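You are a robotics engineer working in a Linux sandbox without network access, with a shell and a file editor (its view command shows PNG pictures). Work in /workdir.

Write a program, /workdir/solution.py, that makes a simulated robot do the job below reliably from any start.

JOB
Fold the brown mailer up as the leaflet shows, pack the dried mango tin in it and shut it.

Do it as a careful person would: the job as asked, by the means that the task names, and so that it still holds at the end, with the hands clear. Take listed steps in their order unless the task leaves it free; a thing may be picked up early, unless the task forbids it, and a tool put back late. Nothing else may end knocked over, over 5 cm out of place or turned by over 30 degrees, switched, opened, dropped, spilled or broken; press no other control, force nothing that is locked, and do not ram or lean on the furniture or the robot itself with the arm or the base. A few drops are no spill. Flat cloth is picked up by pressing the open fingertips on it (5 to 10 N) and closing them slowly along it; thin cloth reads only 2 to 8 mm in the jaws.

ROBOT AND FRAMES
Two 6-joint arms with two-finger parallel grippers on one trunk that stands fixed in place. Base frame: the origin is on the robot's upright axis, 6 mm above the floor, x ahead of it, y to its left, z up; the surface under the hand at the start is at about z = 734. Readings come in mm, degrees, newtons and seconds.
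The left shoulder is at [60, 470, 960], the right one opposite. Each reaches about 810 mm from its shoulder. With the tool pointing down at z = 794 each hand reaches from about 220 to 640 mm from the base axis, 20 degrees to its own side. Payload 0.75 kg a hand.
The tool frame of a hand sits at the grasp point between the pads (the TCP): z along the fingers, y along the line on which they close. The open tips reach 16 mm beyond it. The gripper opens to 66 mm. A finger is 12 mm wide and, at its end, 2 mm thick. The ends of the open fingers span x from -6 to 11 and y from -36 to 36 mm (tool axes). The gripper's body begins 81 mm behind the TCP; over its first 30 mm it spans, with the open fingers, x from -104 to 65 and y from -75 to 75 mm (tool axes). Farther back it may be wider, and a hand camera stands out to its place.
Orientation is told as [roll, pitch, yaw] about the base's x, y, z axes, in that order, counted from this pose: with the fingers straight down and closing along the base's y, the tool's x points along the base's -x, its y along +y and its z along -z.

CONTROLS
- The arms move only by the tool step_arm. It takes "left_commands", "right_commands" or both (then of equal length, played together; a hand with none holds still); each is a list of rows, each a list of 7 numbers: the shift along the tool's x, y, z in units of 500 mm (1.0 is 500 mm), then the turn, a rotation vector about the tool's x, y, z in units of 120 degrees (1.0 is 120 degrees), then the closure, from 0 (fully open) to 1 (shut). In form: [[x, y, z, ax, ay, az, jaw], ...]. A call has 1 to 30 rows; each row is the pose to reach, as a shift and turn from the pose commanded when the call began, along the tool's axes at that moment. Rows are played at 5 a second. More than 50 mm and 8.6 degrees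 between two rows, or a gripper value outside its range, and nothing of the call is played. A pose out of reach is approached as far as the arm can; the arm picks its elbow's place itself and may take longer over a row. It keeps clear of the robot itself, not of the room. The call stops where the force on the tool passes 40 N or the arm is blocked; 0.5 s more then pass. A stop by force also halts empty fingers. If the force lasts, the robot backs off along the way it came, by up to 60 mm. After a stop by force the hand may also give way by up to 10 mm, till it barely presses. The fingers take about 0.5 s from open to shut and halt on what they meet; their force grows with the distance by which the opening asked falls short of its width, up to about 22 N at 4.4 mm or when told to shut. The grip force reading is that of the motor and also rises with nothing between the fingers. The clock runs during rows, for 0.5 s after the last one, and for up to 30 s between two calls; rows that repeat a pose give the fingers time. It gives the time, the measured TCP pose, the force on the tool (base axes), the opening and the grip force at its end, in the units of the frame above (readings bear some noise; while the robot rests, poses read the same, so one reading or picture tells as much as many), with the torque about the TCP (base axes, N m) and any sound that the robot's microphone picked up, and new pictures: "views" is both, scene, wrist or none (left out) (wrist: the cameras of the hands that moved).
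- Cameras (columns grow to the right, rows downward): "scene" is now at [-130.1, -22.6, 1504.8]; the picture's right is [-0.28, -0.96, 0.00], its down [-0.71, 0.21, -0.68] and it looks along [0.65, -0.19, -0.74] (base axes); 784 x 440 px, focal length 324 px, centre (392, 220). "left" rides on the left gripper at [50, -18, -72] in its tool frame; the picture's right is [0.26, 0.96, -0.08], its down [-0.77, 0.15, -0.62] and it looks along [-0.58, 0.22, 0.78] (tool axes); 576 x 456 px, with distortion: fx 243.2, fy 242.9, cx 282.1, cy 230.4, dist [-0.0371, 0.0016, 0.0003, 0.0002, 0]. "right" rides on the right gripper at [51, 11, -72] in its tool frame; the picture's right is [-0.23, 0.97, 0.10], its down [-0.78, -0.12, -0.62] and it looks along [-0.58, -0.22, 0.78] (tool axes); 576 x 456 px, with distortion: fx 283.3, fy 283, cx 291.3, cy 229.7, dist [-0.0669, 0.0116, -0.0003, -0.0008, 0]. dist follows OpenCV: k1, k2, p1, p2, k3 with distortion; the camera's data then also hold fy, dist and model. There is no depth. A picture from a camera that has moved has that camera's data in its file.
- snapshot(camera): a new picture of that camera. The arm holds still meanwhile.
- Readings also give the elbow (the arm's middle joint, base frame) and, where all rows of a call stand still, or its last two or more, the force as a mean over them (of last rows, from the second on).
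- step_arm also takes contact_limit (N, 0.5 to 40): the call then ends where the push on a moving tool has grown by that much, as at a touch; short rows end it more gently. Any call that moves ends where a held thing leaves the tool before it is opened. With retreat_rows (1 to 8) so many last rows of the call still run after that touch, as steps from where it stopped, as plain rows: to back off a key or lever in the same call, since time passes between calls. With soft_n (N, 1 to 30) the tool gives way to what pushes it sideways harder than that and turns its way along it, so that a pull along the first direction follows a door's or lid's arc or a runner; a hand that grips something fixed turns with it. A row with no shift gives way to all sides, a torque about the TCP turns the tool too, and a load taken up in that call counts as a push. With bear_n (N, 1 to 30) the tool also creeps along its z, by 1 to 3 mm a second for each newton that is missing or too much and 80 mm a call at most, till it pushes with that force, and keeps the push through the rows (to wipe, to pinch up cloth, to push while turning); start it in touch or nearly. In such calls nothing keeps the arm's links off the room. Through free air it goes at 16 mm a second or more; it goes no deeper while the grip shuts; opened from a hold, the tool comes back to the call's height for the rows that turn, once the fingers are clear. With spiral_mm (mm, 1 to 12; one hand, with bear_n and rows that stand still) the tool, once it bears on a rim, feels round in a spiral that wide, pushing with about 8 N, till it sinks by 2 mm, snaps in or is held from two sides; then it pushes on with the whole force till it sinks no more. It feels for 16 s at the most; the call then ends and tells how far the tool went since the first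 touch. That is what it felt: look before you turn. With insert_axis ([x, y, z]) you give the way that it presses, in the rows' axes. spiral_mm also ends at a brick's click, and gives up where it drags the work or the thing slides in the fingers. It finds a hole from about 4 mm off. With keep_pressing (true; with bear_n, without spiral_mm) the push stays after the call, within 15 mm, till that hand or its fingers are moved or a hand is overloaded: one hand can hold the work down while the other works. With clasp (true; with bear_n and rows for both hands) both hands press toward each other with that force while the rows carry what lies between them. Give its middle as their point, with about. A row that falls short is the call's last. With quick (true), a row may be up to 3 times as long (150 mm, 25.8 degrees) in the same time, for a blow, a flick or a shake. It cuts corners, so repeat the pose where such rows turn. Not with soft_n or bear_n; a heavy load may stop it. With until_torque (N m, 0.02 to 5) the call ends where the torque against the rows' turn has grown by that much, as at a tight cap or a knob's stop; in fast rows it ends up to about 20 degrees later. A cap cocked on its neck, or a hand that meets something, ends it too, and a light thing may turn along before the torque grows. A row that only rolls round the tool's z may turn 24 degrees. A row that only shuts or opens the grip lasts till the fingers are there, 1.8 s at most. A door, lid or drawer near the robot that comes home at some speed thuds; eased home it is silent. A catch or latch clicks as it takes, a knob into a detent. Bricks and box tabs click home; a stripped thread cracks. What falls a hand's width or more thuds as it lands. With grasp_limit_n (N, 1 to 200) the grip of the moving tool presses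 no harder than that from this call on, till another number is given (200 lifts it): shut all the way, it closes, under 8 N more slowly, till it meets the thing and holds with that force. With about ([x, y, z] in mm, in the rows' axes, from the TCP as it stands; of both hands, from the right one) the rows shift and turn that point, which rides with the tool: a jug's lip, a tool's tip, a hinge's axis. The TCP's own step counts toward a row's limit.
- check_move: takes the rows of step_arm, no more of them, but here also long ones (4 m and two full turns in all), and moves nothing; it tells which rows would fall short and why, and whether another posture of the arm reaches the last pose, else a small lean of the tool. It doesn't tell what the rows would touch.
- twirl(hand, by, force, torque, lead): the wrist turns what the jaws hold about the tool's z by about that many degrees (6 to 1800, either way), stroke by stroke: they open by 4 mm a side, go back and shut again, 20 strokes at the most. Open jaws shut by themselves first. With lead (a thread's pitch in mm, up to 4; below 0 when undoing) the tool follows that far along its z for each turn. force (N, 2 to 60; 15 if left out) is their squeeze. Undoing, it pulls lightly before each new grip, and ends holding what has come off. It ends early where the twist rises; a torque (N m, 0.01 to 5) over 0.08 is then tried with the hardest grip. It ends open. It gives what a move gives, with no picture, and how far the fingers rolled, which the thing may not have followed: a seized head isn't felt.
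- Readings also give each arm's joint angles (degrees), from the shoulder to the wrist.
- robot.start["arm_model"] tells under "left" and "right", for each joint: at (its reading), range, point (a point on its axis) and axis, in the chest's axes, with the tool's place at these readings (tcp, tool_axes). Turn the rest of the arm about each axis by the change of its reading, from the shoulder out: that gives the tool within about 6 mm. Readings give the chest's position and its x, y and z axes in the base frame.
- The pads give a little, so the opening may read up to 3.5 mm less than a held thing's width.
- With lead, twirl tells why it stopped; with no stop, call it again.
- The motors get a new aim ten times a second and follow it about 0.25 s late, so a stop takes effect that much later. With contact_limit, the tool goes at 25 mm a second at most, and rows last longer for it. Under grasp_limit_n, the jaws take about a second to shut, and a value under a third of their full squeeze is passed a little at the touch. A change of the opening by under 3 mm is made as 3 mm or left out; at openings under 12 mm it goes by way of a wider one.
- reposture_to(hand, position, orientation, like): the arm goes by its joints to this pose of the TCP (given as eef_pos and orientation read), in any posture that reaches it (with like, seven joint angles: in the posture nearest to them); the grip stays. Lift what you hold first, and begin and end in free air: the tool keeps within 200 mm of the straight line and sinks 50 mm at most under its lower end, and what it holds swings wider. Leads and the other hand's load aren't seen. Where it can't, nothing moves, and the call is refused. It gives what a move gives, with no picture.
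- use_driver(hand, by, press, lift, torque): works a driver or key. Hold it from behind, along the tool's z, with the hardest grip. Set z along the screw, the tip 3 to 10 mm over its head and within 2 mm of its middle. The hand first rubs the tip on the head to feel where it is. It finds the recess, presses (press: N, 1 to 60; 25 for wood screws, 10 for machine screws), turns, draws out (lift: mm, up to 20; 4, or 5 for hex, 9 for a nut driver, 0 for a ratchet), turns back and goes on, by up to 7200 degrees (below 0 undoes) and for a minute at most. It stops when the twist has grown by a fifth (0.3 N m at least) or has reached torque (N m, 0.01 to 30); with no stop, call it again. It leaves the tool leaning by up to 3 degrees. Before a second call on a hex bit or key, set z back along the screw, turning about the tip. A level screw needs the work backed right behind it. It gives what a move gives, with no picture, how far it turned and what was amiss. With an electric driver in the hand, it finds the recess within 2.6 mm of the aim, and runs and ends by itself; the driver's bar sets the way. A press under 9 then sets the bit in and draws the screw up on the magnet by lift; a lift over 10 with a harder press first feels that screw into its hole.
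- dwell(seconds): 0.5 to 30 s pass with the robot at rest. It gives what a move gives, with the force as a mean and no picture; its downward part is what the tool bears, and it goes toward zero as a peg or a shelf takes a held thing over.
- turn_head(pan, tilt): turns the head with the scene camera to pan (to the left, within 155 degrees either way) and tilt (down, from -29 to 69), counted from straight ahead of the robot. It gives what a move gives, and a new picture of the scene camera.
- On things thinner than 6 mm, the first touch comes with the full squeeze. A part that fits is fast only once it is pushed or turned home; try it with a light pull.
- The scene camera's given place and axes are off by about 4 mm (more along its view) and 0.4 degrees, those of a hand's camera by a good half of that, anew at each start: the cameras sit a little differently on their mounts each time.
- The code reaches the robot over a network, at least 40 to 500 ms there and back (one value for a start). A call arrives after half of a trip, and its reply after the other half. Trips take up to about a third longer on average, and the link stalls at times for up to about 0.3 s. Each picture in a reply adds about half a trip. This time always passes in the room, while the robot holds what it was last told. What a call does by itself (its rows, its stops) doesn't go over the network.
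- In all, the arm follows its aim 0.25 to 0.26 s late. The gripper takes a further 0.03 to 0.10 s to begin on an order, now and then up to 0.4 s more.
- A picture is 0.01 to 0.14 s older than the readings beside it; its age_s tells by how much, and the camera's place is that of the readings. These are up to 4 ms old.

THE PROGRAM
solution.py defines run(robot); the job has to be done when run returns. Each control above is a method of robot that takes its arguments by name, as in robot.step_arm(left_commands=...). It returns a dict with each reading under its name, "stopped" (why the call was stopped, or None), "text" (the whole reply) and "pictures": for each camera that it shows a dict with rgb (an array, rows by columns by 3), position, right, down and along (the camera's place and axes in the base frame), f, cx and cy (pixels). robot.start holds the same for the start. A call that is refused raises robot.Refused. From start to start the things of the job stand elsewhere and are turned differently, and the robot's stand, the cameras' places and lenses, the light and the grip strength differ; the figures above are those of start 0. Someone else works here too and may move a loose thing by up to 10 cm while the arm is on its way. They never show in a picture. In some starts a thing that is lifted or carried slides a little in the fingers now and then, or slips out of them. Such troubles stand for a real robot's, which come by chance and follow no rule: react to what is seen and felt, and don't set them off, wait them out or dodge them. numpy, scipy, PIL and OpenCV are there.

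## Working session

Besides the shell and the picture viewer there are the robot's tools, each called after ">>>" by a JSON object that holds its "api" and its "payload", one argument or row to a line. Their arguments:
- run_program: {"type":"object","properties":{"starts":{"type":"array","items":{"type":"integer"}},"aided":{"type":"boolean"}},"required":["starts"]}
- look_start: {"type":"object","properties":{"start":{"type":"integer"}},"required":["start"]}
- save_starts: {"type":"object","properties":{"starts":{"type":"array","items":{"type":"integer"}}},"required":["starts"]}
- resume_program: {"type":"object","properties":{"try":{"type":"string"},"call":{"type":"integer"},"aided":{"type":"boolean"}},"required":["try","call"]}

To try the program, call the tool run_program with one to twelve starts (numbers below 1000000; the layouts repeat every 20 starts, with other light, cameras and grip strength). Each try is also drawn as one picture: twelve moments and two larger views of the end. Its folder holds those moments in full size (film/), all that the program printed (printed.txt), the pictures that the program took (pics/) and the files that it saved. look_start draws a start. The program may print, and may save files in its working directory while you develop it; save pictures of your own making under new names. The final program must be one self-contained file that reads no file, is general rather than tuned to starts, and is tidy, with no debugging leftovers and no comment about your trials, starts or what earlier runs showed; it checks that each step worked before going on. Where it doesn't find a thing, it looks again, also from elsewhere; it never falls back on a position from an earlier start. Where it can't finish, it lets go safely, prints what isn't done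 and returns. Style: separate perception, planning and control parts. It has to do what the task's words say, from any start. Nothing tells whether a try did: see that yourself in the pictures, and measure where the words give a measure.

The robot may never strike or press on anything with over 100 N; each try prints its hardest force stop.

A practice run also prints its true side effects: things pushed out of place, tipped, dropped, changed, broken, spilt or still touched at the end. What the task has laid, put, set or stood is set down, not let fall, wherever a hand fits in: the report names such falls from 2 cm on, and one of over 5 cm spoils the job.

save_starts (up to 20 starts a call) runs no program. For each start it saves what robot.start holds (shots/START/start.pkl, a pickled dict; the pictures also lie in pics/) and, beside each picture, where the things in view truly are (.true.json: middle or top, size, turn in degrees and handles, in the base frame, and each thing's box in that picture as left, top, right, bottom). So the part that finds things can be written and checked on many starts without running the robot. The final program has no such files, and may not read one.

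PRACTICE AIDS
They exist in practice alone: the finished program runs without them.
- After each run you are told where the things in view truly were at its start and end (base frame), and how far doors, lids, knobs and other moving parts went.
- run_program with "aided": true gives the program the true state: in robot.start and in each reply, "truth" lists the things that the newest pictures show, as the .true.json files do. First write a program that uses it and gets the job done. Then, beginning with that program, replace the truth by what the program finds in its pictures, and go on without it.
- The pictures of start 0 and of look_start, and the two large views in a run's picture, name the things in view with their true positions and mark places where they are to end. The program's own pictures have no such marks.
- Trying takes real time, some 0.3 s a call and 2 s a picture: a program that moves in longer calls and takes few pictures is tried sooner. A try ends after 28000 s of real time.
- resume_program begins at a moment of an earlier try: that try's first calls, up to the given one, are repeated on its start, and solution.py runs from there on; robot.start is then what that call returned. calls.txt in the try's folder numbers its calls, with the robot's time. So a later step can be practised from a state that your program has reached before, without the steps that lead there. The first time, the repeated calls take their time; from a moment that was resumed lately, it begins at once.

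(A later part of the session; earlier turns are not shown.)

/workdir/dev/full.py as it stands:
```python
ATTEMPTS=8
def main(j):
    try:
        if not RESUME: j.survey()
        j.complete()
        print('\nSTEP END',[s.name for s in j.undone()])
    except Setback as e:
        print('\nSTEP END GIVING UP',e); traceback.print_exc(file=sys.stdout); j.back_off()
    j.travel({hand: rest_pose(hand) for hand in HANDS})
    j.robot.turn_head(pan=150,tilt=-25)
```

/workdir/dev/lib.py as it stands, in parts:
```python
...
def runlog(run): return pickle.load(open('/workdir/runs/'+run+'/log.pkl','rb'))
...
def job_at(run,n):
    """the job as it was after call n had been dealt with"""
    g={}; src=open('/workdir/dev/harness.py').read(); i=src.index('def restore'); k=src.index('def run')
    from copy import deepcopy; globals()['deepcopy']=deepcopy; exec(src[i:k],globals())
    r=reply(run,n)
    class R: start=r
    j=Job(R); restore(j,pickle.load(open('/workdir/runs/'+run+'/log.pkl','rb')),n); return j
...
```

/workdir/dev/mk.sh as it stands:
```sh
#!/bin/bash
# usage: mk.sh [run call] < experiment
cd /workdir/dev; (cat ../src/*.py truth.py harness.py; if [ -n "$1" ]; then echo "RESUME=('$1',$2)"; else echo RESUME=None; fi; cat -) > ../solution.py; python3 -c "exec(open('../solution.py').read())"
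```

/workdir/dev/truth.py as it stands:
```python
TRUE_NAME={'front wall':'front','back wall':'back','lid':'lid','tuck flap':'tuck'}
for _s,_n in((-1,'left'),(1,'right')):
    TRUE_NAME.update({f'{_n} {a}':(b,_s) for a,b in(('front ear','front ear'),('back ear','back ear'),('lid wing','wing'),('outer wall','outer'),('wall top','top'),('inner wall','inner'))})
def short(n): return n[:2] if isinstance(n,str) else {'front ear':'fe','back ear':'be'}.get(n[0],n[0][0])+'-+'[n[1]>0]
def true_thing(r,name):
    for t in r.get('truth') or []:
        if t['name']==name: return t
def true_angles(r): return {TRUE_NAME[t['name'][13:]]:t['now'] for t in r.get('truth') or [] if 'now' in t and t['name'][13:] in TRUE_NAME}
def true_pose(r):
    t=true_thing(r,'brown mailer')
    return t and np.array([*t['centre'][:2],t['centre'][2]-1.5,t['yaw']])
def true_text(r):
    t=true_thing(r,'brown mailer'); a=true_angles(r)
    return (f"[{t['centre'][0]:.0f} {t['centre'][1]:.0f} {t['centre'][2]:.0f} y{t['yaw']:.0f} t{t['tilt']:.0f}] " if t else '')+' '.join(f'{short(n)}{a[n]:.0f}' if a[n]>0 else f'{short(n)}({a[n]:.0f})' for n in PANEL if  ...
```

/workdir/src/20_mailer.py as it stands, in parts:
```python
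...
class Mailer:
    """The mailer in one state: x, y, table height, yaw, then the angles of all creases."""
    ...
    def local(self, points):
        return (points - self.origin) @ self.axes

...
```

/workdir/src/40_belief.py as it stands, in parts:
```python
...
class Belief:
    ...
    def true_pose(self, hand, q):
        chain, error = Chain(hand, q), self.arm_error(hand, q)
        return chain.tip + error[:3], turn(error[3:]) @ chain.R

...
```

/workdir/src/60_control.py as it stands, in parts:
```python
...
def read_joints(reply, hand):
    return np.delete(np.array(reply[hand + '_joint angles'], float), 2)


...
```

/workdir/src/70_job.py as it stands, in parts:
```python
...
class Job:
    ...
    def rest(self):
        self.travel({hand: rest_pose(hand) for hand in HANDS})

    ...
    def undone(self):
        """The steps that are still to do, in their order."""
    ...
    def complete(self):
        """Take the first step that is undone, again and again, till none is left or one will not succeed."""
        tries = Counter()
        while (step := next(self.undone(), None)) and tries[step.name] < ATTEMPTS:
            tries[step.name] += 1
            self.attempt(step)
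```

>>> {"api": "resume_program", "payload": {
  "try": "130_start1014",
  "call": 253,
  "aided": true
}}

```text
start 1014: the program ran to its end; ended at 914 s after 21 calls; force stops 0; side effects: none; picture: runs/132_start1014/film.png
truly, at the start (base frame, mm): brown mailer middle [317.0, 125.0, 732.0], turned -65.0 degrees; dried mango tin middle [522.0, -57.0, 747.0], turned 14.0 degrees; brown mailer inside top [320.0, 127.0, 733.0], turned -65.0 degrees; brown mailer left lid wing middle [426.0, 284.0, 732.0], turned to 0.0 degrees (shut 90.0, open 0.0); brown mailer right inner wall middle [390.0, -36.0, 732.0], turned to 0.0 degrees (shut 90.0, open 0.0); brown mailer right wall top middle [378.0, -9.0, 732.0], turned to 0.0 degrees (shut 90.0, open 0.0); brown mailer right front ear middle [289.0, -11.0, 732.0], turned to -0.0 degrees (shut 90.0, open 0.0); brown mailer left back ear middle [344.0, 261.0, 732.0], turned to 0.0 degrees (shut 90.0, open 0.0); brown mailer right outer wall middle [365.0, 18.0, 732.0], turned to -0.0 degrees (shut 90.0, open 0.0); brown mailer tuck flap middle [537.0, 226.0, 732.0], turned to -0.0 degrees (shut 90.0, open 0.0); brown mailer lid middle [466.0, 193.0, 732.0], turned to -0.0 degrees (shut 90.0, open 0.0); brown mailer right back ear middle [437.0, 57.0, 732.0], turned to 0.0 degrees (shut 90.0, open 0.0); brown mailer back wall middle [392.0, 160.0, 732.0], turned to -0.0 degrees (shut 90.0, open 0.0); brown mailer left wall top middle [255.0, 259.0, 732.0], turned to 0.0 degrees (shut 90.0, open 0.0); brown mailer left inner wall middle [243.0, 286.0, 732.0], turned to 0.0 degrees (shut 90.0, open 0.0); brown mailer left outer wall middle [268.0, 232.0, 732.0], turned to -0.0 degrees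 (shut 90.0, open 0.0)
truly, at the end (base frame, mm): brown mailer left wall top middle [385.0, 89.0, 785.0], turned to 94.0 degrees (shut 90.0, open 0.0); brown mailer right wall top middle [390.0, -86.0, 785.0], turned to 91.4 degrees (shut 90.0, open 0.0); brown mailer left outer wall middle [385.0, 93.0, 759.0], turned to 89.5 degrees (shut 90.0, open 0.0); brown mailer right outer wall middle [390.0, -89.0, 759.0], turned to 89.5 degrees (shut 90.0, open 0.0); brown mailer left inner wall middle [385.0, 85.0, 759.0], turned to 85.2 degrees (shut 90.0, open 0.0); brown mailer left lid wing middle [385.0, 80.0, 763.0], turned to 93.3 degrees (shut 90.0, open 0.0); brown mailer right inner wall middle [390.0, -82.0, 759.0], turned to 87.8 degrees (shut 90.0, open 0.0); brown mailer right lid wing middle [390.0, -78.0, 763.0], turned to 88.8 degrees (shut 90.0, open 0.0); brown mailer lid middle [388.0, 2.0, 783.0], turned to 91.0 degrees (shut 90.0, open 0.0); brown mailer front wall middle [330.0, 0.0, 758.0], turned to 89.0 degrees (shut 90.0, open 0.0); brown mailer tuck flap middle [333.0, 0.0, 757.0], turned to 88.5 degrees (shut 90.0, open 0.0)
truly, parts that move: brown mailer left lid wing turns from 90 (shut) to 0 (open) degrees: 0 at the start, 0 to 172 on the way, 93.3 at the end; brown mailer right inner wall turns from 90 (shut) to 0 (open) degrees: 0 at the start, 0 to 87.9 on the way, 87.8 at the end; brown mailer right wall top turns from 90 (shut) to 0 (open) degrees: 0 at the start, 0 to 92.9 on the way, 91.4 at the end; brown mailer right front ear turns from 90 (shut) to 0 (open) degrees: -0 at the start, -0 to 89.5 on the way, 89.5 at the end; brown mailer left back ear turns from 90 (shut) to 0 (open) degrees: 0 at the start, 0 to 89.5 on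 the way, 89.5 at the end; brown mailer right outer wall turns from 90 (shut) to 0 (open) degrees: -0 at the start, -0 to 89.7 on the way, 89.5 at the end; brown mailer tuck flap turns from 90 (shut) to 0 (open) degrees: -0 at the start, -0 to 125.3 on the way, 88.5 at the end; brown mailer lid turns from 90 (shut) to 0 (open) degrees: -0 at the start, -19.1 to 91 on the way, 91 at the end
```

```bash
cd /workdir && sed -E 's/ (o|t|i|fe|be)[-+][0-9]+//g; s/fr90 //' runs/132_start1014/printed.txt | cut -c1-150 | head -40;  dev/mk.sh 130_start1014 208 <<'E'
ATTEMPTS=3
def main(j):
    j.wing_goals={-1:83,1:83}
    j.complete()
    print('STEP END',[s.name for s in j.undone()]); j.rest(); j.robot.turn_head(pan=150,tilt=-25)
E
```

```text
STEP #253 820s bend the left wing square
#255 828s look q0.84 [387 0 730 y-87] ba90 li11 tu75 w-73 w+85 | [387 1 732 y-87 t0] fr90 li11 tu76 w-69 w+85
#262 855s look q0.85 [389 -1 730 y-88] ba90 li(-4) tu78 w-93 w+86 | [388 0 732 y-88 t0] tu76 w-93 w+85
  => [388 0 732 y-88 t0] tu76 w-93 w+85 
STEP #262 855s shut the lid
#264 863s look q0.85 [389 -1 730 y-88] ba90 li(-4) tu77 w-94 w+86 | [388 0 732 y-88 t0] ba89 li(-2) tu76 w-93 w+85
#267 874s look q0.90 [388 -1 730 y-88] ba90 li45 tu125 w-94 w+86 | [388 0 732 y-88 t0] fr90 li44 tu125 w-93 w+87
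#272 892s look q0.92 [388 0 730 y-88] ba90 li93 tu82 w-94 w+86 | fr89 ba91 li91 tu88 w-93 w+89
  => fr89 ba91 li91 tu88 w-93 w+89 

STEP END []
                                                                                                                                                      
```

>>> {"api": "resume_program", "payload": {
  "try": "130_start1014",
  "call": 208,
  "aided": true
}}

```text
start 1014: the program ran to its end; ended at 873 s after 61 calls; force stops 0; side effects: none; picture: runs/133_start1014/film.png
truly, at the start (base frame, mm): brown mailer middle [317.0, 125.0, 732.0], turned -65.0 degrees; dried mango tin middle [522.0, -57.0, 747.0], turned 14.0 degrees; brown mailer inside top [320.0, 127.0, 733.0], turned -65.0 degrees; brown mailer left lid wing middle [426.0, 284.0, 732.0], turned to 0.0 degrees (shut 90.0, open 0.0); brown mailer right inner wall middle [390.0, -36.0, 732.0], turned to 0.0 degrees (shut 90.0, open 0.0); brown mailer right wall top middle [378.0, -9.0, 732.0], turned to 0.0 degrees (shut 90.0, open 0.0); brown mailer right front ear middle [289.0, -11.0, 732.0], turned to -0.0 degrees (shut 90.0, open 0.0); brown mailer left back ear middle [344.0, 261.0, 732.0], turned to 0.0 degrees (shut 90.0, open 0.0); brown mailer right outer wall middle [365.0, 18.0, 732.0], turned to -0.0 degrees (shut 90.0, open 0.0); brown mailer tuck flap middle [537.0, 226.0, 732.0], turned to -0.0 degrees (shut 90.0, open 0.0); brown mailer lid middle [466.0, 193.0, 732.0], turned to -0.0 degrees (shut 90.0, open 0.0); brown mailer right back ear middle [437.0, 57.0, 732.0], turned to 0.0 degrees (shut 90.0, open 0.0); brown mailer back wall middle [392.0, 160.0, 732.0], turned to -0.0 degrees (shut 90.0, open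 0.0); brown mailer left wall top middle [255.0, 259.0, 732.0], turned to 0.0 degrees (shut 90.0, open 0.0); brown mailer left inner wall middle [243.0, 286.0, 732.0], turned to 0.0 degrees (shut 90.0, open 0.0); brown mailer left outer wall middle [268.0, 232.0, 732.0], turned to -0.0 degrees (shut 90.0, open 0.0)
truly, at the end (base frame, mm): brown mailer left wall top middle [403.0, 92.0, 785.0], turned to 91.5 degrees (shut 90.0, open 0.0); brown mailer right wall top middle [399.0, -83.0, 785.0], turned to 91.2 degrees (shut 90.0, open 0.0); brown mailer left outer wall middle [403.0, 96.0, 759.0], turned to 89.5 degrees (shut 90.0, open 0.0); brown mailer left inner wall middle [403.0, 88.0, 759.0], turned to 87.7 degrees (shut 90.0, open 0.0); brown mailer left lid wing middle [403.0, 84.0, 763.0], turned to 89.9 degrees (shut 90.0, open 0.0); brown mailer right outer wall middle [399.0, -87.0, 759.0], turned to 89.5 degrees (shut 90.0, open 0.0); brown mailer right inner wall middle [399.0, -79.0, 759.0], turned to 88.0 degrees (shut 90.0, open 0.0); brown mailer right lid wing middle [400.0, -75.0, 763.0], turned to 88.8 degrees (shut 90.0, open 0.0); brown mailer front wall middle [344.0, 6.0, 758.0], turned to 89.3 degrees (shut 90.0, open 0.0); brown mailer tuck flap middle [347.0, 6.0, 757.0], turned to 88.0 degrees (shut 90.0, open 0.0); brown mailer lid middle [402.0, 4.0, 783.0], turned to 91.5 degrees (shut 90.0, open 0.0)
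truly, parts that move: brown mailer left lid wing turns from 90 (shut) to 0 (open) degrees: 0 at the start, -1 to 172 on the way, 89.9 at the end; brown mailer right inner wall turns from 90 (shut) to 0 (open) degrees: 0 at the start, 0 to 88 on the way, 88 at the end; brown mailer right wall top turns from 90 (shut) to 0 (open) degrees: 0 at the start, 0 to 92.7 on the way, 91.2 at the end; brown mailer right front ear turns from 90 (shut) to 0 (open) degrees: -0 at the start, -0 to 89.5 on the way, 89.5 at the end; brown mailer left back ear turns from 90 (shut) to 0 (open) degrees: 0 at the start, 0 to 89.5 on the way, 89.5 at the end; brown mailer right outer wall turns from 90 (shut) to 0 (open) degrees: -0 at the start, -0 to 89.5 on the way, 89.5 at the end; brown mailer tuck flap turns from 90 (shut) to 0 (open) degrees: -0 at the start, -0 to 124.7 on the way, 88 at the end; brown mailer lid turns from 90 (shut) to 0 (open) degrees: -0 at the start, -27.1 to 91.5 on the way, 91.5 at the end
```

```bash
cd /workdir && sed -E 's/ (o|t|i|fe|be)[-+][0-9]+//g; s/fr90 //' runs/133_start1014/printed.txt | grep -v look | cut -c1-150 | head -40
```

```text
STEP #208 682s bend the left wing square
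  => [421 -11 732 y-84 t0] li(-15) tu52 w-90 
STEP #217 717s fold the right wing
  => [423 -13 732 y-85 t0] li(-15) tu52 w-90 w+85 
STEP #231 758s pack the tin
STEP #231 758s make room to pack the tin
  => [392 -2 732 y-89 t0] tu52 w-90 w+85 
  => [397 2 732 y-91 t0] tu52 w-90 w+85 
STEP #254 820s find the tin
  => [397 2 732 y-91 t0] tu52 w-90 w+85 
STEP #257 824s shut the lid
  => fr89 ba91 li92 tu88 w-90 w+89 
STEP END []
                                                                                                                                                      
```

```bash
cd /workdir && (echo "WING_SQUARE=90"; cat dev/full.py) | dev/mk.sh; cat dev/brief.py
```

```text
# brief.py K : per run only the steps with trouble or repeats
import sys,glob,re,collections
for d in sorted(glob.glob('/workdir/runs/*'))[-int(sys.argv[1]):]:
    steps=[];tail=[];seen=collections.Counter()
    for l in open(d+'/printed.txt'):
        if l.startswith('STEP END'): tail.append(' END '+l[9:80].strip())
        elif l.startswith('STEP'):
            w=l.split(); nm=''.join(x[:3].capitalize() for x in w[3:] if x not in('the','to','and','in','off','over'))[:9]; seen[nm]+=1
            steps.append([' '+w[1]+nm]+(['*'] if seen[nm]>(3 if nm[:3] in('Lay','Mak') else 1) else []))
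        elif l.startswith('Trying'): (steps[-1] if steps else tail).append('[FAIL '+(l.split(': ',1)[1] if steps else l).strip().replace('the ','')[:75]+']')
        elif 'LOOK FAILED' in l: steps[-1].append('[LOOK]')
        elif 'thud' in l or 'left the tool' in l or 'passed its limit' in l: steps[-1].append('['+l.strip()[:60]+']')
        elif 'WRONG' in l:
            w=[x for x in l.split('WRONG')[1].split() if not re.match(r'[ti][-+]',x)]
            if w: steps[-1].append('[WRONG '+' '.join(w)+']')
        elif 'Error' in l or '.Setback' in l or l.startswith(('Giving','Not done','The mailer is')): tail.append(' || '+l.strip()[:200])
    print('==',d.split('/')[-1],''.join(''.join(s) for s in steps if len(s)>1),*tail)
```

>>> {"api": "run_program", "payload": {
  "starts": [1019,54,78,63,92],
  "aided": true
}}

```text
start 1019: the program ran to its end; ended at 1027 s after 291 calls; force stops 0; side effects: none; picture: runs/134_start1019/film.png
truly, at the start (base frame, mm): brown mailer middle [380.0, 24.0, 732.0], turned -120.0 degrees; dried mango tin middle [444.0, -235.0, 747.0], turned 61.0 degrees; brown mailer inside top [384.0, 22.0, 733.0], turned -120.0 degrees; brown mailer front wall middle [309.0, 65.0, 732.0], turned to -0.0 degrees (shut 90.0, open 0.0); brown mailer left front ear middle [366.0, 162.0, 732.0], turned to -0.0 degrees (shut 90.0, open 0.0); brown mailer left outer wall middle [439.0, 125.0, 732.0], turned to -0.0 degrees (shut 90.0, open 0.0); brown mailer right inner wall middle [292.0, -130.0, 732.0], turned to 0.0 degrees (shut 90.0, open 0.0); brown mailer right wall top middle [307.0, -104.0, 732.0], turned to 0.0 degrees (shut 90.0, open 0.0); brown mailer left wall top middle [454.0, 151.0, 732.0], turned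 to 0.0 degrees (shut 90.0, open 0.0); brown mailer right outer wall middle [322.0, -78.0, 732.0], turned to -0.0 degrees (shut 90.0, open 0.0); brown mailer right back ear middle [395.0, -114.0, 732.0], turned to 0.0 degrees (shut 90.0, open 0.0); brown mailer right front ear middle [254.0, -33.0, 732.0], turned to -0.0 degrees (shut 90.0, open 0.0); brown mailer left inner wall middle [469.0, 177.0, 732.0], turned to 0.0 degrees (shut 90.0, open 0.0); brown mailer back wall middle [453.0, -18.0, 732.0], turned to -0.0 degrees (shut 90.0, open 0.0); brown mailer left back ear middle [507.0, 80.0, 732.0], turned to 0.0 degrees (shut 90.0, open 0.0); brown mailer right lid wing middle [475.0, -145.0, 732.0], turned to 0.0 degrees (shut 90.0, open 0.0)
truly, at the end (base frame, mm): brown mailer left wall top middle [415.0, 96.0, 785.0], turned to 91.2 degrees (shut 90.0, open 0.0); brown mailer right wall top middle [417.0, -80.0, 785.0], turned to 91.6 degrees (shut 90.0, open 0.0); brown mailer left outer wall middle [415.0, 99.0, 758.0], turned to 89.5 degrees (shut 90.0, open 0.0); brown mailer left inner wall middle [415.0, 92.0, 759.0], turned to 88.0 degrees (shut 90.0, open 0.0); brown mailer left lid wing middle [416.0, 86.0, 763.0], turned to 93.9 degrees (shut 90.0, open 0.0); brown mailer right outer wall middle [417.0, -83.0, 758.0], turned to 89.5 degrees (shut 90.0, open 0.0); brown mailer right inner wall middle [417.0, -76.0, 758.0], turned to 87.6 degrees (shut 90.0, open 0.0); brown mailer right lid wing middle [417.0, -72.0, 763.0], turned to 89.6 degrees (shut 90.0, open 0.0); brown mailer front wall middle [359.0, 7.0, 758.0], turned to 89.3 degrees (shut 90.0, open 0.0); brown mailer tuck flap middle [362.0, 7.0, 757.0], turned to 88.0 degrees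 (shut 90.0, open 0.0); brown mailer lid middle [417.0, 8.0, 782.0], turned to 91.5 degrees (shut 90.0, open 0.0)
truly, parts that move: brown mailer front wall turns from 90 (shut) to 0 (open) degrees: -0 at the start, -0 to 148.5 on the way, 89.3 at the end; brown mailer left front ear turns from 90 (shut) to 0 (open) degrees: -0 at the start, -27.3 to 172 on the way, 89.5 at the end; brown mailer left outer wall turns from 90 (shut) to 0 (open) degrees: -0 at the start, -0 to 90.5 on the way, 89.5 at the end; brown mailer right inner wall turns from 90 (shut) to 0 (open) degrees: 0 at the start, -0.1 to 102.5 on the way, 87.6 at the end; brown mailer right wall top turns from 90 (shut) to 0 (open) degrees: 0 at the start, 0 to 95.1 on the way, 91.6 at the end; brown mailer left wall top turns from 90 (shut) to 0 (open) degrees: 0 at the start, 0 to 94.1 on the way, 91.2 at the end; brown mailer right outer wall turns from 90 (shut) to 0 (open) degrees: -0 at the start, -0.1 to 90.5 on the way, 89.5 at the end; brown mailer right back ear turns from 90 (shut) to 0 (open) degrees: 0 at the start, -20.7 to 165.2 on the way, 89.5 at the end

start 54: the program ran to its end; ended at 897 s after 266 calls; force stops 0; side effects: none; picture: runs/134_start54/film.png
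truly, at the start (base frame, mm): brown mailer middle [317.0, 125.0, 746.0], turned -65.0 degrees; dried mango tin middle [522.0, -57.0, 761.0], turned 14.0 degrees; brown mailer inside top [320.0, 127.0, 747.0], turned -65.0 degrees; brown mailer left lid wing middle [426.0, 284.0, 746.0], turned to 0.0 degrees (shut 90.0, open 0.0); brown mailer left back ear middle [344.0, 261.0, 746.0], turned to 0.0 degrees (shut 90.0, open 0.0); brown mailer left wall top middle [255.0, 259.0, 746.0], turned to 0.0 degrees (shut 90.0, open 0.0); brown mailer left inner wall middle [243.0, 286.0, 746.0], turned to 0.0 degrees (shut 90.0, open 0.0); brown mailer left outer wall middle [268.0, 232.0, 746.0], turned to -0.0 degrees (shut 90.0, open 0.0); brown mailer lid middle [466.0, 193.0, 746.0], turned to -0.0 degrees (shut 90.0, open 0.0); brown mailer back wall middle [392.0, 160.0, 746.0], turned to -0.0 degrees (shut 90.0, open 0.0); brown mailer right inner wall middle [390.0, -36.0, 746.0], turned to 0.0 degrees (shut 90.0, open 0.0); brown mailer right wall top middle [378.0, -9.0, 746.0], turned to 0.0 degrees (shut 90.0, open 0.0); brown mailer right outer wall middle [365.0, 18.0, 746.0], turned to -0.0 degrees (shut 90.0, open 0.0); brown mailer right front ear middle [289.0, -11.0, 746.0], turned to -0.0 degrees (shut 90.0, open 0.0); brown mailer tuck flap middle [537.0, 226.0, 746.0], turned to -0.0 degrees (shut 90.0, open 0.0); brown mailer right back ear middle [437.0, 57.0, 746.0], turned to 0.0 degrees (shut 90.0, open 0.0)
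truly, at the end (base frame, mm): brown mailer left wall top middle [400.0, 93.0, 799.0], turned to 90.7 degrees (shut 90.0, open 0.0); brown mailer right wall top middle [389.0, -82.0, 799.0], turned to 92.3 degrees (shut 90.0, open 0.0); brown mailer left outer wall middle [400.0, 96.0, 773.0], turned to 89.5 degrees (shut 90.0, open 0.0); brown mailer right outer wall middle [389.0, -86.0, 773.0], turned to 89.5 degrees (shut 90.0, open 0.0); brown mailer left inner wall middle [399.0, 89.0, 773.0], turned to 88.5 degrees (shut 90.0, open 0.0); brown mailer left lid wing middle [399.0, 84.0, 777.0], turned to 90.4 degrees (shut 90.0, open 0.0); brown mailer right inner wall middle [390.0, -79.0, 773.0], turned to 86.9 degrees (shut 90.0, open 0.0); brown mailer right lid wing middle [390.0, -74.0, 777.0], turned to 91.1 degrees (shut 90.0, open 0.0); brown mailer front wall middle [338.0, 9.0, 772.0], turned to 89.3 degrees (shut 90.0, open 0.0); brown mailer tuck flap middle [341.0, 8.0, 771.0], turned to 88.0 degrees (shut 90.0, open 0.0); brown mailer lid middle [395.0, 5.0, 797.0], turned to 91.5 degrees (shut 90.0, open 0.0)
truly, parts that move: brown mailer left lid wing turns from 90 (shut) to 0 (open) degrees: 0 at the start, -1.4 to 170.7 on the way, 90.4 at the end; brown mailer left back ear turns from 90 (shut) to 0 (open) degrees: 0 at the start, -24.4 to 168.7 on the way, 89.5 at the end; brown mailer left wall top turns from 90 (shut) to 0 (open) degrees: 0 at the start, 0 to 94.1 on the way, 90.7 at the end; brown mailer left inner wall turns from 90 (shut) to 0 (open) degrees: 0 at the start, 0 to 107.5 on the way, 88.5 at the end; brown mailer left outer wall turns from 90 (shut) to 0 (open) degrees: -0 at the start, -0 to 90.5 on the way, 89.5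 at the end; brown mailer lid turns from 90 (shut) to 0 (open) degrees: -0 at the start, -34.8 to 91.5 on the way, 91.5 at the end; brown mailer back wall turns from 90 (shut) to 0 (open) degrees: -0 at the start, -0.5 to 147.3 on the way, 90.9 at the end; brown mailer right inner wall turns from 90 (shut) to 0 (open) degrees: 0 at the start, 0 to 100.4 on the way, 86.9 at the end

start 78: the program ran to its end; ended at 1097 s after 306 calls; force stops 2, the hardest at 40 N; side effects: none; picture: runs/134_start78/film.png
truly, at the start (base frame, mm): brown mailer middle [350.0, 138.0, 734.0], turned 52.0 degrees; dried mango tin middle [417.0, -92.0, 750.0], turned 171.0 degrees; brown mailer inside top [346.0, 140.0, 736.0], turned 52.0 degrees; brown mailer right back ear middle [354.0, 277.0, 734.0], turned to 0.0 degrees (shut 90.0, open 0.0); brown mailer right outer wall middle [422.0, 231.0, 734.0], turned to -0.0 degrees (shut 90.0, open 0.0); brown mailer right wall top middle [440.0, 254.0, 734.0], turned to 0.0 degrees (shut 90.0, open 0.0); brown mailer right lid wing middle [279.0, 317.0, 734.0], turned to 0.0 degrees (shut 90.0, open 0.0); brown mailer right inner wall middle [458.0, 277.0, 734.0], turned to 0.0 degrees (shut 90.0, open 0.0); brown mailer back wall middle [284.0, 189.0, 734.0], turned to -0.0 degrees (shut 90.0, open 0.0); brown mailer left inner wall middle [241.0, -2.0, 734.0], turned to 0.0 degrees (shut 90.0, open 0.0); brown mailer left wall top middle [259.0, 22.0, 734.0], turned to 0.0 degrees (shut 90.0, open 0.0); brown mailer lid middle [220.0, 239.0, 734.0], turned to -0.0 degrees (shut 90.0, open 0.0); brown mailer left front ear middle [345.0, -1.0, 734.0], turned to -0.0 degrees (shut 90.0, open 0.0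); brown mailer left outer wall middle [278.0, 45.0, 734.0], turned to -0.0 degrees (shut 90.0, open 0.0); brown mailer right front ear middle [483.0, 176.0, 734.0], turned to -0.0 degrees (shut 90.0, open 0.0); brown mailer left back ear middle [216.0, 99.0, 734.0], turned to 0.0 degrees (shut 90.0, open 0.0)
truly, at the end (base frame, mm): brown mailer right wall top middle [389.0, -96.0, 787.0], turned to 91.8 degrees (shut 90.0, open 0.0); brown mailer right outer wall middle [389.0, -99.0, 761.0], turned to 89.5 degrees (shut 90.0, open 0.0); brown mailer left wall top middle [397.0, 79.0, 787.0], turned to 90.9 degrees (shut 90.0, open 0.0); brown mailer right inner wall middle [389.0, -92.0, 761.0], turned to 87.4 degrees (shut 90.0, open 0.0); brown mailer right lid wing middle [390.0, -88.0, 766.0], turned to 89.5 degrees (shut 90.0, open 0.0); brown mailer left outer wall middle [397.0, 83.0, 761.0], turned to 89.5 degrees (shut 90.0, open 0.0); brown mailer left inner wall middle [397.0, 75.0, 761.0], turned to 88.4 degrees (shut 90.0, open 0.0); brown mailer left lid wing middle [397.0, 70.0, 766.0], turned to 92.9 degrees (shut 90.0, open 0.0); brown mailer lid middle [393.0, -8.0, 785.0], turned to 91.0 degrees (shut 90.0, open 0.0); brown mailer front wall middle [336.0, -6.0, 761.0], turned to 89.0 degrees (shut 90.0, open 0.0); brown mailer tuck flap middle [339.0, -6.0, 760.0], turned to 88.5 degrees (shut 90.0, open 0.0)
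truly, parts that move: brown mailer right back ear turns from 90 (shut) to 0 (open) degrees: 0 at the start, -10.7 to 163.7 on the way, 89.5 at the end; brown mailer right outer wall turns from 90 (shut) to 0 (open) degrees: -0 at the start, -0 to 90.5 on the way, 89.5 at the end; brown mailer right wall top turns from 90 (shut) to 0 (open) degrees: 0 at the start, 0 to 97.7 on the way, 91.8 at the end; brown mailer right lid wing turns from 90 (shut) to 0 (open) degrees: 0 at the start, 0 to 172 on the way, 89.5 at the end; brown mailer right inner wall turns from 90 (shut) to 0 (open) degrees: 0 at the start, 0 to 100.2 on the way, 87.4 at the end; brown mailer back wall turns from 90 (shut) to 0 (open) degrees: -0 at the start, -0 to 140.6 on the way, 91.4 at the end; brown mailer left inner wall turns from 90 (shut) to 0 (open) degrees: 0 at the start, 0 to 108.9 on the way, 88.4 at the end; brown mailer left wall top turns from 90 (shut) to 0 (open) degrees: 0 at the start, 0 to 94.2 on the way, 90.9 at the end

start 63: the program ran to its end; ended at 917 s after 283 calls; force stops 0; side effects: none; picture: runs/134_start63/film.png
truly, at the start (base frame, mm): brown mailer middle [368.0, 124.0, 734.0], turned 42.0 degrees; dried mango tin middle [508.0, -125.0, 750.0], turned -83.0 degrees; brown mailer inside top [365.0, 127.0, 736.0], turned 42.0 degrees; brown mailer left front ear middle [338.0, -11.0, 734.0], turned to -0.0 degrees (shut 90.0, open 0.0); brown mailer left wall top middle [258.0, 27.0, 734.0], turned to 0.0 degrees (shut 90.0, open 0.0); brown mailer left inner wall middle [236.0, 7.0, 734.0], turned to 0.0 degrees (shut 90.0, open 0.0); brown mailer left outer wall middle [280.0, 46.0, 734.0], turned to -0.0 degrees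 (shut 90.0, open 0.0); brown mailer right back ear middle [398.0, 260.0, 734.0], turned to 0.0 degrees (shut 90.0, open 0.0); brown mailer front wall middle [423.0, 62.0, 734.0], turned to 0.0 degrees (shut 90.0, open 0.0); brown mailer right lid wing middle [332.0, 314.0, 734.0], turned to 0.0 degrees (shut 90.0, open 0.0); brown mailer right wall top middle [478.0, 222.0, 734.0], turned to 0.0 degrees (shut 90.0, open 0.0); brown mailer right inner wall middle [500.0, 241.0, 734.0], turned to 0.0 degrees (shut 90.0, open 0.0); brown mailer right outer wall middle [456.0, 202.0, 734.0], turned to -0.0 degrees (shut 90.0, open 0.0); brown mailer back wall middle [313.0, 187.0, 734.0], turned to -0.0 degrees (shut 90.0, open 0.0); brown mailer left back ear middle [230.0, 111.0, 734.0], turned to 0.0 degrees (shut 90.0, open 0.0); brown mailer lid middle [259.0, 247.0, 734.0], turned to -0.0 degrees (shut 90.0, open 0.0)
truly, at the end (base frame, mm): brown mailer left wall top middle [388.0, 94.0, 787.0], turned to 90.5 degrees (shut 90.0, open 0.0); brown mailer right wall top middle [399.0, -82.0, 787.0], turned to 91.4 degrees (shut 90.0, open 0.0); brown mailer left outer wall middle [388.0, 97.0, 761.0], turned to 89.5 degrees (shut 90.0, open 0.0); brown mailer left inner wall middle [388.0, 90.0, 761.0], turned to 88.7 degrees (shut 90.0, open 0.0); brown mailer left lid wing middle [389.0, 84.0, 766.0], turned to 93.0 degrees (shut 90.0, open 0.0); brown mailer right outer wall middle [399.0, -85.0, 761.0], turned to 89.5 degrees (shut 90.0, open 0.0); brown mailer right inner wall middle [398.0, -78.0, 761.0], turned to 87.8 degrees (shut 90.0, open 0.0); brown mailer right lid wing middle [398.0, -74.0, 766.0], turned to 89.4 degrees (shut 90.0, open 0.0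); brown mailer lid middle [394.0, 6.0, 785.0], turned to 91.3 degrees (shut 90.0, open 0.0); brown mailer front wall middle [337.0, 3.0, 760.0], turned to 89.3 degrees (shut 90.0, open 0.0); brown mailer tuck flap middle [340.0, 3.0, 760.0], turned to 88.2 degrees (shut 90.0, open 0.0)
truly, parts that move: brown mailer left front ear turns from 90 (shut) to 0 (open) degrees: -0 at the start, -33.5 to 172 on the way, 89.5 at the end; brown mailer left wall top turns from 90 (shut) to 0 (open) degrees: 0 at the start, 0 to 94.1 on the way, 90.5 at the end; brown mailer left inner wall turns from 90 (shut) to 0 (open) degrees: 0 at the start, 0 to 106.9 on the way, 88.7 at the end; brown mailer left outer wall turns from 90 (shut) to 0 (open) degrees: -0 at the start, -0 to 90.5 on the way, 89.5 at the end; brown mailer right back ear turns from 90 (shut) to 0 (open) degrees: 0 at the start, -24.1 to 165.5 on the way, 89.5 at the end; brown mailer front wall turns from 90 (shut) to 0 (open) degrees: 0 at the start, 0 to 150.6 on the way, 89.3 at the end; brown mailer right lid wing turns from 90 (shut) to 0 (open) degrees: 0 at the start, 0 to 165.2 on the way, 89.4 at the end; brown mailer right wall top turns from 90 (shut) to 0 (open) degrees: 0 at the start, 0 to 94.1 on the way, 91.4 at the end

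start 92: the program ran to its end; ended at 1012 s after 285 calls; force stops 0; side effects: none; picture: runs/134_start92/film.png
truly, at the start (base frame, mm): brown mailer middle [441.0, 385.0, 742.0], turned 156.0 degrees; dried mango tin middle [364.0, -64.0, 758.0], turned 153.0 degrees; brown mailer inside top [439.0, 382.0, 744.0], turned 156.0 degrees; brown mailer right wall top middle [306.0, 446.0, 742.0], turned to 0.0 degrees (shut 90.0, open 0.0); brown mailer right outer wall middle [334.0, 434.0, 742.0], turned to -0.0 degrees (shut 90.0, open 0.0); brown mailer right front ear middle [372.0, 506.0, 742.0], turned to -0.0 degrees (shut 90.0, open 0.0); brown mailer right inner wall middle [280.0, 459.0, 742.0], turned to 0.0 degrees (shut 90.0, open 0.0); brown mailer tuck flap middle [340.0, 165.0, 742.0], turned to -0.0 degrees (shut 90.0, open 0.0); brown mailer right back ear middle [305.0, 357.0, 742.0], turned to 0.0 degrees (shut 90.0, open 0.0); brown mailer front wall middle [475.0, 461.0, 742.0], turned to 0.0 degrees (shut 90.0, open 0.0); brown mailer back wall middle [406.0, 310.0, 742.0], turned to -0.0 degrees (shut 90.0, open 0.0); brown mailer left lid wing middle [462.0, 194.0, 742.0], turned to 0.0 degrees (shut 90.0, open 0.0); brown mailer lid middle [372.0, 236.0, 742.0], turned to -0.0 degrees (shut 90.0, open 0.0); brown mailer right lid wing middle [282.0, 275.0, 742.0], turned to 0.0 degrees (shut 90.0, open 0.0); brown mailer left front ear middle [576.0, 413.0, 742.0], turned to -0.0 degrees (shut 90.0, open 0.0); brown mailer left outer wall middle [547.0, 337.0, 742.0], turned to -0.0 degrees (shut 90.0, open 0.0)
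truly, at the end (base frame, mm): brown mailer left wall top middle [399.0, 96.0, 795.0], turned to 90.5 degrees (shut 90.0, open 0.0); brown mailer right wall top middle [400.0, -80.0, 795.0], turned to 91.4 degrees (shut 90.0, open 0.0); brown mailer left outer wall middle [399.0, 99.0, 769.0], turned to 89.5 degrees (shut 90.0, open 0.0); brown mailer left inner wall middle [399.0, 92.0, 769.0], turned to 88.7 degrees (shut 90.0, open 0.0); brown mailer left lid wing middle [399.0, 87.0, 774.0], turned to 91.7 degrees (shut 90.0, open 0.0); brown mailer right outer wall middle [400.0, -83.0, 769.0], turned to 89.5 degrees (shut 90.0, open 0.0); brown mailer right inner wall middle [400.0, -76.0, 769.0], turned to 87.8 degrees (shut 90.0, open 0.0); brown mailer right lid wing middle [400.0, -72.0, 774.0], turned to 88.8 degrees (shut 90.0, open 0.0); brown mailer front wall middle [343.0, 8.0, 768.0], turned to 89.3 degrees (shut 90.0, open 0.0); brown mailer tuck flap middle [346.0, 8.0, 768.0], turned to 88.1 degrees (shut 90.0, open 0.0); brown mailer lid middle [400.0, 8.0, 793.0], turned to 91.4 degrees (shut 90.0, open 0.0)
truly, parts that move: brown mailer right wall top turns from 90 (shut) to 0 (open) degrees: 0 at the start, 0 to 94.1 on the way, 91.4 at the end; brown mailer right outer wall turns from 90 (shut) to 0 (open) degrees: -0 at the start, -0 to 90.5 on the way, 89.5 at the end; brown mailer right front ear turns from 90 (shut) to 0 (open) degrees: -0 at the start, -25.5 to 172 on the way, 89.5 at the end; brown mailer right inner wall turns from 90 (shut) to 0 (open) degrees: 0 at the start, 0 to 102.4 on the way, 87.8 at the end; brown mailer tuck flap turns from 90 (shut) to 0 (open) degrees: -0 at the start, -0 to 131.2 on the way, 88.1 at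 the end; brown mailer right back ear turns from 90 (shut) to 0 (open) degrees: 0 at the start, -17.6 to 165.6 on the way, 89.5 at the end; brown mailer front wall turns from 90 (shut) to 0 (open) degrees: 0 at the start, 0 to 147.9 on the way, 89.3 at the end; brown mailer back wall turns from 90 (shut) to 0 (open) degrees: -0 at the start, -0 to 144.7 on the way, 91 at the end
```

```bash
cd /workdir && python3 dev/brief.py 5; for d in runs/134_*; do echo $d; grep -o "look q[0-9.]*" $d/printed.txt | sort | head -4 | tr '\n' ' '; grep -A4 "STEP.*wing" $d/printed.txt | grep "STEP\|=>" | sed -E 's/ (o|t|i|fe|be)[-+][0-9]+//g; s/fr90 //; s/\[.*\]//; s/STEP #[0-9]+ [0-9]+s//' | tr '\n' ' ' ; echo; done
```

```text
== 134_start1019  #41LayBlaStr*  END []
== 134_start54   END []
== 134_start63   END []
== 134_start78  #56RaiFroBac[! 73 stopped in row 9 (left hand): the force on the tool pas] #197RolRigSid[! 203 stopped in row 8 (right hand): the force on the tool p][FAIL move was stopped in row 8 (right hand): force on tool passed its limit at 4] #208RolRigSid*  END []
== 134_start92   END []
runs/134_start1019
look q0.58 look q0.64 look q0.65 look q0.65  fold the left wing   =>  li(-10) tu62 w-86   bend the left wing square   =>  li(-10) tu62 w-94   fold the right wing   =>  tu62 w-94 w+90  
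runs/134_start54
look q0.59 look q0.70 look q0.71 look q0.73  fold the left wing   =>  tu51 w-84   bend the left wing square   =>  tu51 w-91   fold the right wing   =>  tu51 w-90 w+85   bend the right wing square   =>  tu51 w-90 w+91   pack the tin 
runs/134_start63
look q0.67 look q0.75 look q0.76 look q0.76  fold the left wing   =>  ba89 li(-15) tu57 w-86   bend the left wing square   =>  ba89 li(-15) tu57 w-93   fold the right wing   =>  ba89 li(-15) tu57 w-93 w+84   bend the right wing square  make room to bend the right wing square   =>  tu57 w-93 w+84  
runs/134_start78
look q0.53 look q0.68 look q0.68 look q0.69  fold the left wing   =>  tu51 w-88   bend the left wing square  make room to bend the left wing square   =>  tu51 w-88   fold the right wing   =>  tu51 w-93 w+90  
runs/134_start92
look q0.67 look q0.73 look q0.73 look q0.74  fold the left wing   =>  tu54 w-84   bend the left wing square   =>  tu54 w-92   fold the right wing   =>  tu54 w-92 w+82   bend the right wing square   =>  tu54 w-92 w+87   pack the tin 
```

```bash
cd /workdir && cat src/*.py > backup/clean_134.py; sed -n '/STEP #197/,/STEP #22/p' runs/134_start78/printed.txt | cut -c1-260 | head -14; cat > /tmp/a.py <<'E'
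exec(open('/workdir/dev/lib.py').read())
L=runlog('134_start78')
for n in list(range(199,206))+list(range(210,218)):
    j=job_at('134_start78',n); r=L[n]; m=j.mailer; tp=true_pose(r); 
    if tp is not None: m=Mailer(np.r_[tp,m.state[4:]])
    p,R=j.belief.true_pose('right',read_joints(r,'right')); w=r['right_width']
    print(n,len(r['call'][1].get('right_commands',[])),m.local(p-R[:,1]*w/2).round(),round(w),(np.array(r['right_wrist_force'])@m.axes).round(),true_text(r))
E
python3 /tmp/a.py; grep -v "^$" runs/128_start1017/printed.txt | cut -c1-200
```

```text
STEP #197 673s roll the right side over
#199 683s look q0.77 [348 -1 734 y-89] fr90 ba90 li(-12) tu50 fe-90 be-90 o-90 t-90 i-90 fe+88 be+83 o+13 t+9 i+6 | [348 0 734 y-89 t0] fr89 ba89 li(-11) tu51 be-90 o-90 t-93 i-86 fe+89 o+19
#202 691s look q0.76 [349 -3 734 y-89] fr90 ba90 li(-12) tu50 fe-90 be-90 o-90 t-90 i-90 fe+88 be+83 o+12 t+11 i+5 | [349 -2 734 y-89 t0] fr89 ba89 li(-11) be-90 o-90 t-93 i-87 fe+89 be+85 o+19
   ! 203 stopped in row 8 (right hand): the force on the tool passed its limit at 40 N (the readings are from after the stop); the commanded pose is now the measured one
Trying to roll the right side over: the move was stopped in row 8 (right hand): the force on the tool passed its limit at 40 N (the readings are from after the stop); the commanded pose is now the measured one.
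#208 717s look q0.78 [349 9 734 y-90] fr90 ba88 li(-10) tu49 fe-90 be-90 o-90 t-90 i-90 fe+87 be+82 o+20 | [349 11 734 y-90 t0] tu51 fe-90 be-90 o-90 t-92 i-87 fe+89 be+85 o+20
  => [349 11 734 y-90 t0] tu51 fe-90 be-90 o-90 t-92 i-87 fe+89 be+85 o+20 
STEP #208 717s roll the right side over
#210 745s look q0.76 [349 9 734 y-90] fr90 ba88 li(-10) tu49 fe-90 be-90 o-90 t-90 i-90 fe+87 be+82 o+20 | [349 11 734 y-90 t0] fr89 ba89 li(-11) tu51 be-90 o-90 t-92 i-87 fe+89 o+20
#213 752s look q0.77 [350 11 734 y-89] fr90 ba89 li(-10) tu49 fe-90 be-90 o-90 t-90 i-90 fe+87 be+83 o+20 | [350 12 734 y-89 t0] fr89 ba89 li(-11) be-90 o-90 t-92 i-88 fe+89 be+85 o+20
#217 771s look q0.76 [349 10 734 y-90] fr90 ba89 li(-10) tu49 fe-90 be-90 o-90 t-90 i-90 fe+89 be+89 o+90 t+76 i+9 | [350 11 735 y-90 t0] fr89 ba89 fe-90 be-90 o-90 t-92 i-88 fe+90 be+90 o+90 t+75 i+11
   ! 219 heard: click, click
#225 797s look q0.76 [355 5 734 y-87] fr90 ba87 li(-9) tu48 fe-90 be-90 o-90 t-90 i-90 fe+89 be+89 o+91 t+79 i+79 | [355 6 734 y-87 t0] tu51 fe-90 be-90 o-90 t-91 i-88 fe+90 be+90 o+90 t+81 i+98
  => [355 6 734 y-87 t0] tu51 fe-90 be-90 o-90 t-91 i-88 fe+90 be+90 o+90 t+81 i+98 WRONG i+79
199 1 [227. -21.  17.] 7 [ 1. -3.  3.] [348 0 734 y-89 t0] fr89 ba89 li(-11) tu51 be-90 o-90 t-93 i-86 fe+89 o+19
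200 0 [225. -21.  17.] 7 [ 1. -3.  4.] [348 -2 734 y-89 t0] fr89 ba89 li(-11) be-90 o-90 t-93 i-87 fe+89 be+85 o+19
201 0 [225. -22.  17.] 7 [ 1. -3.  4.] [349 -2 734 y-89 t0] fr89 ba89 li(-11) be-90 o-90 t-93 i-87 fe+89 be+85 o+19
202 1 [225. -22.  17.] 7 [ 1. -4.  4.] [349 -2 734 y-89 t0] fr89 ba89 li(-11) be-90 o-90 t-93 i-87 fe+89 be+85 o+19
203 29 [208. -13.   7.] 7 [-0. -1.  1.] [348 -1 734 y-89 t0] fr89 ba89 li(-11) be-90 o-90 t-93 i-87 fe+89 be+85 o+19
204 0 [208. -13.   7.] 7 [-0. -0.  3.] [348 -1 734 y-89 t0] fr89 ba89 li(-11) tu51 be-90 o-90 t-92 i-87 fe+89 o+19
205 9 [278.  -6.  34.] 66 [-1.  4. -5.] [349 11 734 y-90 t0] fr89 ba89 li(-11) tu51 be-90 o-90 t-92 i-87 fe+89 o+20
210 1 [227. -13.  24.] 7 [ 1. -1.  2.] [349 11 734 y-90 t0] fr89 ba89 li(-11) tu51 be-90 o-90 t-92 i-87 fe+89 o+20
211 0 [228. -18.  24.] 7 [ 2. -3.  2.] [350 12 734 y-89 t0] fr89 ba89 li(-11) be-90 o-90 t-92 i-88 fe+89 be+85 o+20
212 0 [228. -18.  24.] 7 [ 1. -1.  3.] [350 12 734 y-89 t0] fr89 ba89 li(-11) be-90 o-90 t-92 i-88 fe+89 be+85 o+20
213 1 [227. -17.  24.] 7 [ 0. -1.  2.] [350 12 734 y-89 t0] fr89 ba89 li(-11) be-90 o-90 t-92 i-88 fe+89 be+85 o+20
214 29 [108. -15.  51.] 42 [ 5. -4.  4.] [350 12 734 y-90 t0] fr89 ba89 be-90 o-90 t-92 i-88 fe+90 be+90 o+90 t+12 i+9
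215 14 [ 96. -16.  34.] 52 [ 1. -1.  3.] [349 13 734 y-90 t0] fr89 ba89 be-90 o-90 t-92 i-88 fe+90 be+90 o+90 t+75 i+12
216 0 [ 94. -17.  33.] 52 [ 2. -0.  3.] [350 11 735 y-90 t0] fr89 ba89 be-90 o-90 t-92 i-88 fe+90 be+90 o+90 t+75 i+11
217 1 [ 95. -17.  33.] 52 [2. 0. 4.] [350 11 735 y-90 t0] fr89 ba89 fe-90 be-90 o-90 t-92 i-88 fe+90 be+90 o+90 t+75 i+11
Trying to roll the left side over: the move was stopped in row 7 (left hand): the force on the tool passed its limit at 40 N (the readings are from after the stop); the commanded pose is now the measu
Trying to roll the right side over: the move was stopped in row 6 (right hand): the force on the tool passed its limit at 45 N (the readings are from after the stop); the commanded pose is now the mea
Trying to pack the tin: the tin has been moved.
The mailer is folded, packed and shut.
```

```bash
cd /workdir && sed -n 159,186p src/60_control.py; cat > /tmp/a.py <<'E'
exec(open('/workdir/dev/lib.py').read())
L=runlog('134_start78')
for n in range(70,76):
    j=job_at('134_start78',n); r=L[n]; m=j.mailer
    p,R=j.belief.true_pose('left',read_joints(r,'left')); w=r['left_width']
    print(n,len(r['call'][1].get('left_commands',[])),m.local(p+R[:,1]*w/2).round(),round(w),(np.array(r['left_wrist_force'])@m.axes).round(),true_text(r))
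E
python3 /tmp/a.py; grep -h "passed its limit" runs/1[0-3][0-9]_*/printed.txt | grep Trying | cut -c1-75 | sort | uniq -c | sort -rn | head -20
```

```text
    def play(self, steps, pause=0, laden=False, **options):
        """Send the steps in as few calls as may be, and carry on where a call ends early for a harmless reason."""
        length = max(map(len, steps.values())) + pause
        steps = {hand: rows + rows[-1:] * (length - len(rows)) for hand, rows in steps.items()}
        first = 0
        while first < length:
            for hand, rows in steps.items():
                options[hand + '_commands'] = copy(self.drives[hand]).rows(rows[first:first + ROWS_PER_CALL])
            try:
                self.reply = self.robot.step_arm(**options)
            except self.robot.Refused as refusal:
                raise Setback(f'a move was refused ({refusal})') from refusal
            self.clicks += str(self.reply.get('heard')).count('click')
            reason = self.reply['stopped']
            short = re.search(r'out of reach.*?row (\d+).*?(?:short by ([\d.]+) mm|$)', self.reply['text'], re.M)
            last = re.search(r'row (\d+)', reason) if reason else short
            played = int(last.group(1)) if last else ROWS_PER_CALL
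            for hand, rows in steps.items():
                self.drives[hand].rows(rows[first:first + played])
            wanted = {hand: (drive.q, drive.gap, drive.push) for hand, drive in self.drives.items()}
            for hand in HANDS if reason else ():
                self.drives[hand].anchor(self.reply)
            first += played
            if reason and 'left the tool' in reason and not laden:
                self.play({hand: [(self.drives[hand].q * (1 - share) + q * share, gap, push * share)
                                  for share in (.25, .5, .75, 1)] for hand, (q, gap, push) in wanted.items()})
            elif reason or short and float(short.group(2) or 99) > 9:
                raise Setback(f'the move was {reason or "out of reach"}')
70 24 [11. 53. 42.] 6 [-2.  8.  3.] [392 -45 734 y7 t0] fr143 ba100 li12 tu66 fe-(-14) fe+(-14)
71 1 [ 9. 55. 41.] 6 [-3.  7.  3.] [392 -45 734 y7 t0] fr143 ba100 li12 tu66 fe-(-14) fe+(-14)
72 14 [21. 30. 29.] 6 [-8. 16. 13.] [393 -47 734 y7 t0] fr143 ba136 li(-28) tu57 fe-(-14) fe+(-14)
73 15 [24. 24. 27.] 5 [-0.  3.  5.] [397 -51 734 y7 t0] fr145 ba141 li(-26) tu32 fe-(-21) be-(-11) fe+(-21) be+(-11)
74 20 [21. 21. 29.] 4 [-2.  7. 12.] [394 -54 734 y6 t0] fr149 ba138 li(-26) tu38 fe-(-29) be-(-4) fe+(-29) be+(-4)
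75 8 [ 27. 159.  44.] 6 [ 5. -3. -5.] [392 -54 734 y6 t0] fr88 ba75 li(-12) tu50 fe-(-11) fe+(-11)
      3 Trying to put the tin aside: the move was stopped in row 6 (left hand): the
      2 Trying to lay the blank straight: the move was stopped in row 22 (left hand
      2 Trying to fold the left wing: the move was stopped in row 2 (right hand): t
      1 Trying to roll the right side over: the move was stopped in row 8 (right ha
      1 Trying to roll the right side over: the move was stopped in row 6 (right ha
      1 Trying to roll the left side over: the move was stopped in row 7 (left hand
      1 Trying to raise the front and back walls: the move was stopped in row 11 (r
      1 Trying to raise the front and back walls: the move was stopped in row 10 (r
      1 Trying to pack the tin: the move was stopped in row 27 (right hand): the fo
      1 Trying to lay the blank straight: the move was stopped in row 24 (left hand
      1 Trying to lay the blank straight: the move was stopped in row 13 (left hand
      1 Trying to lay the blank straight: the move was stopped in row 1 (right hand
      1 Trying to get the lid off the table: the move was stopped in row 3 (right h
      1 Trying to fold the left wing: the move was stopped in row 13 (right hand): 
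```

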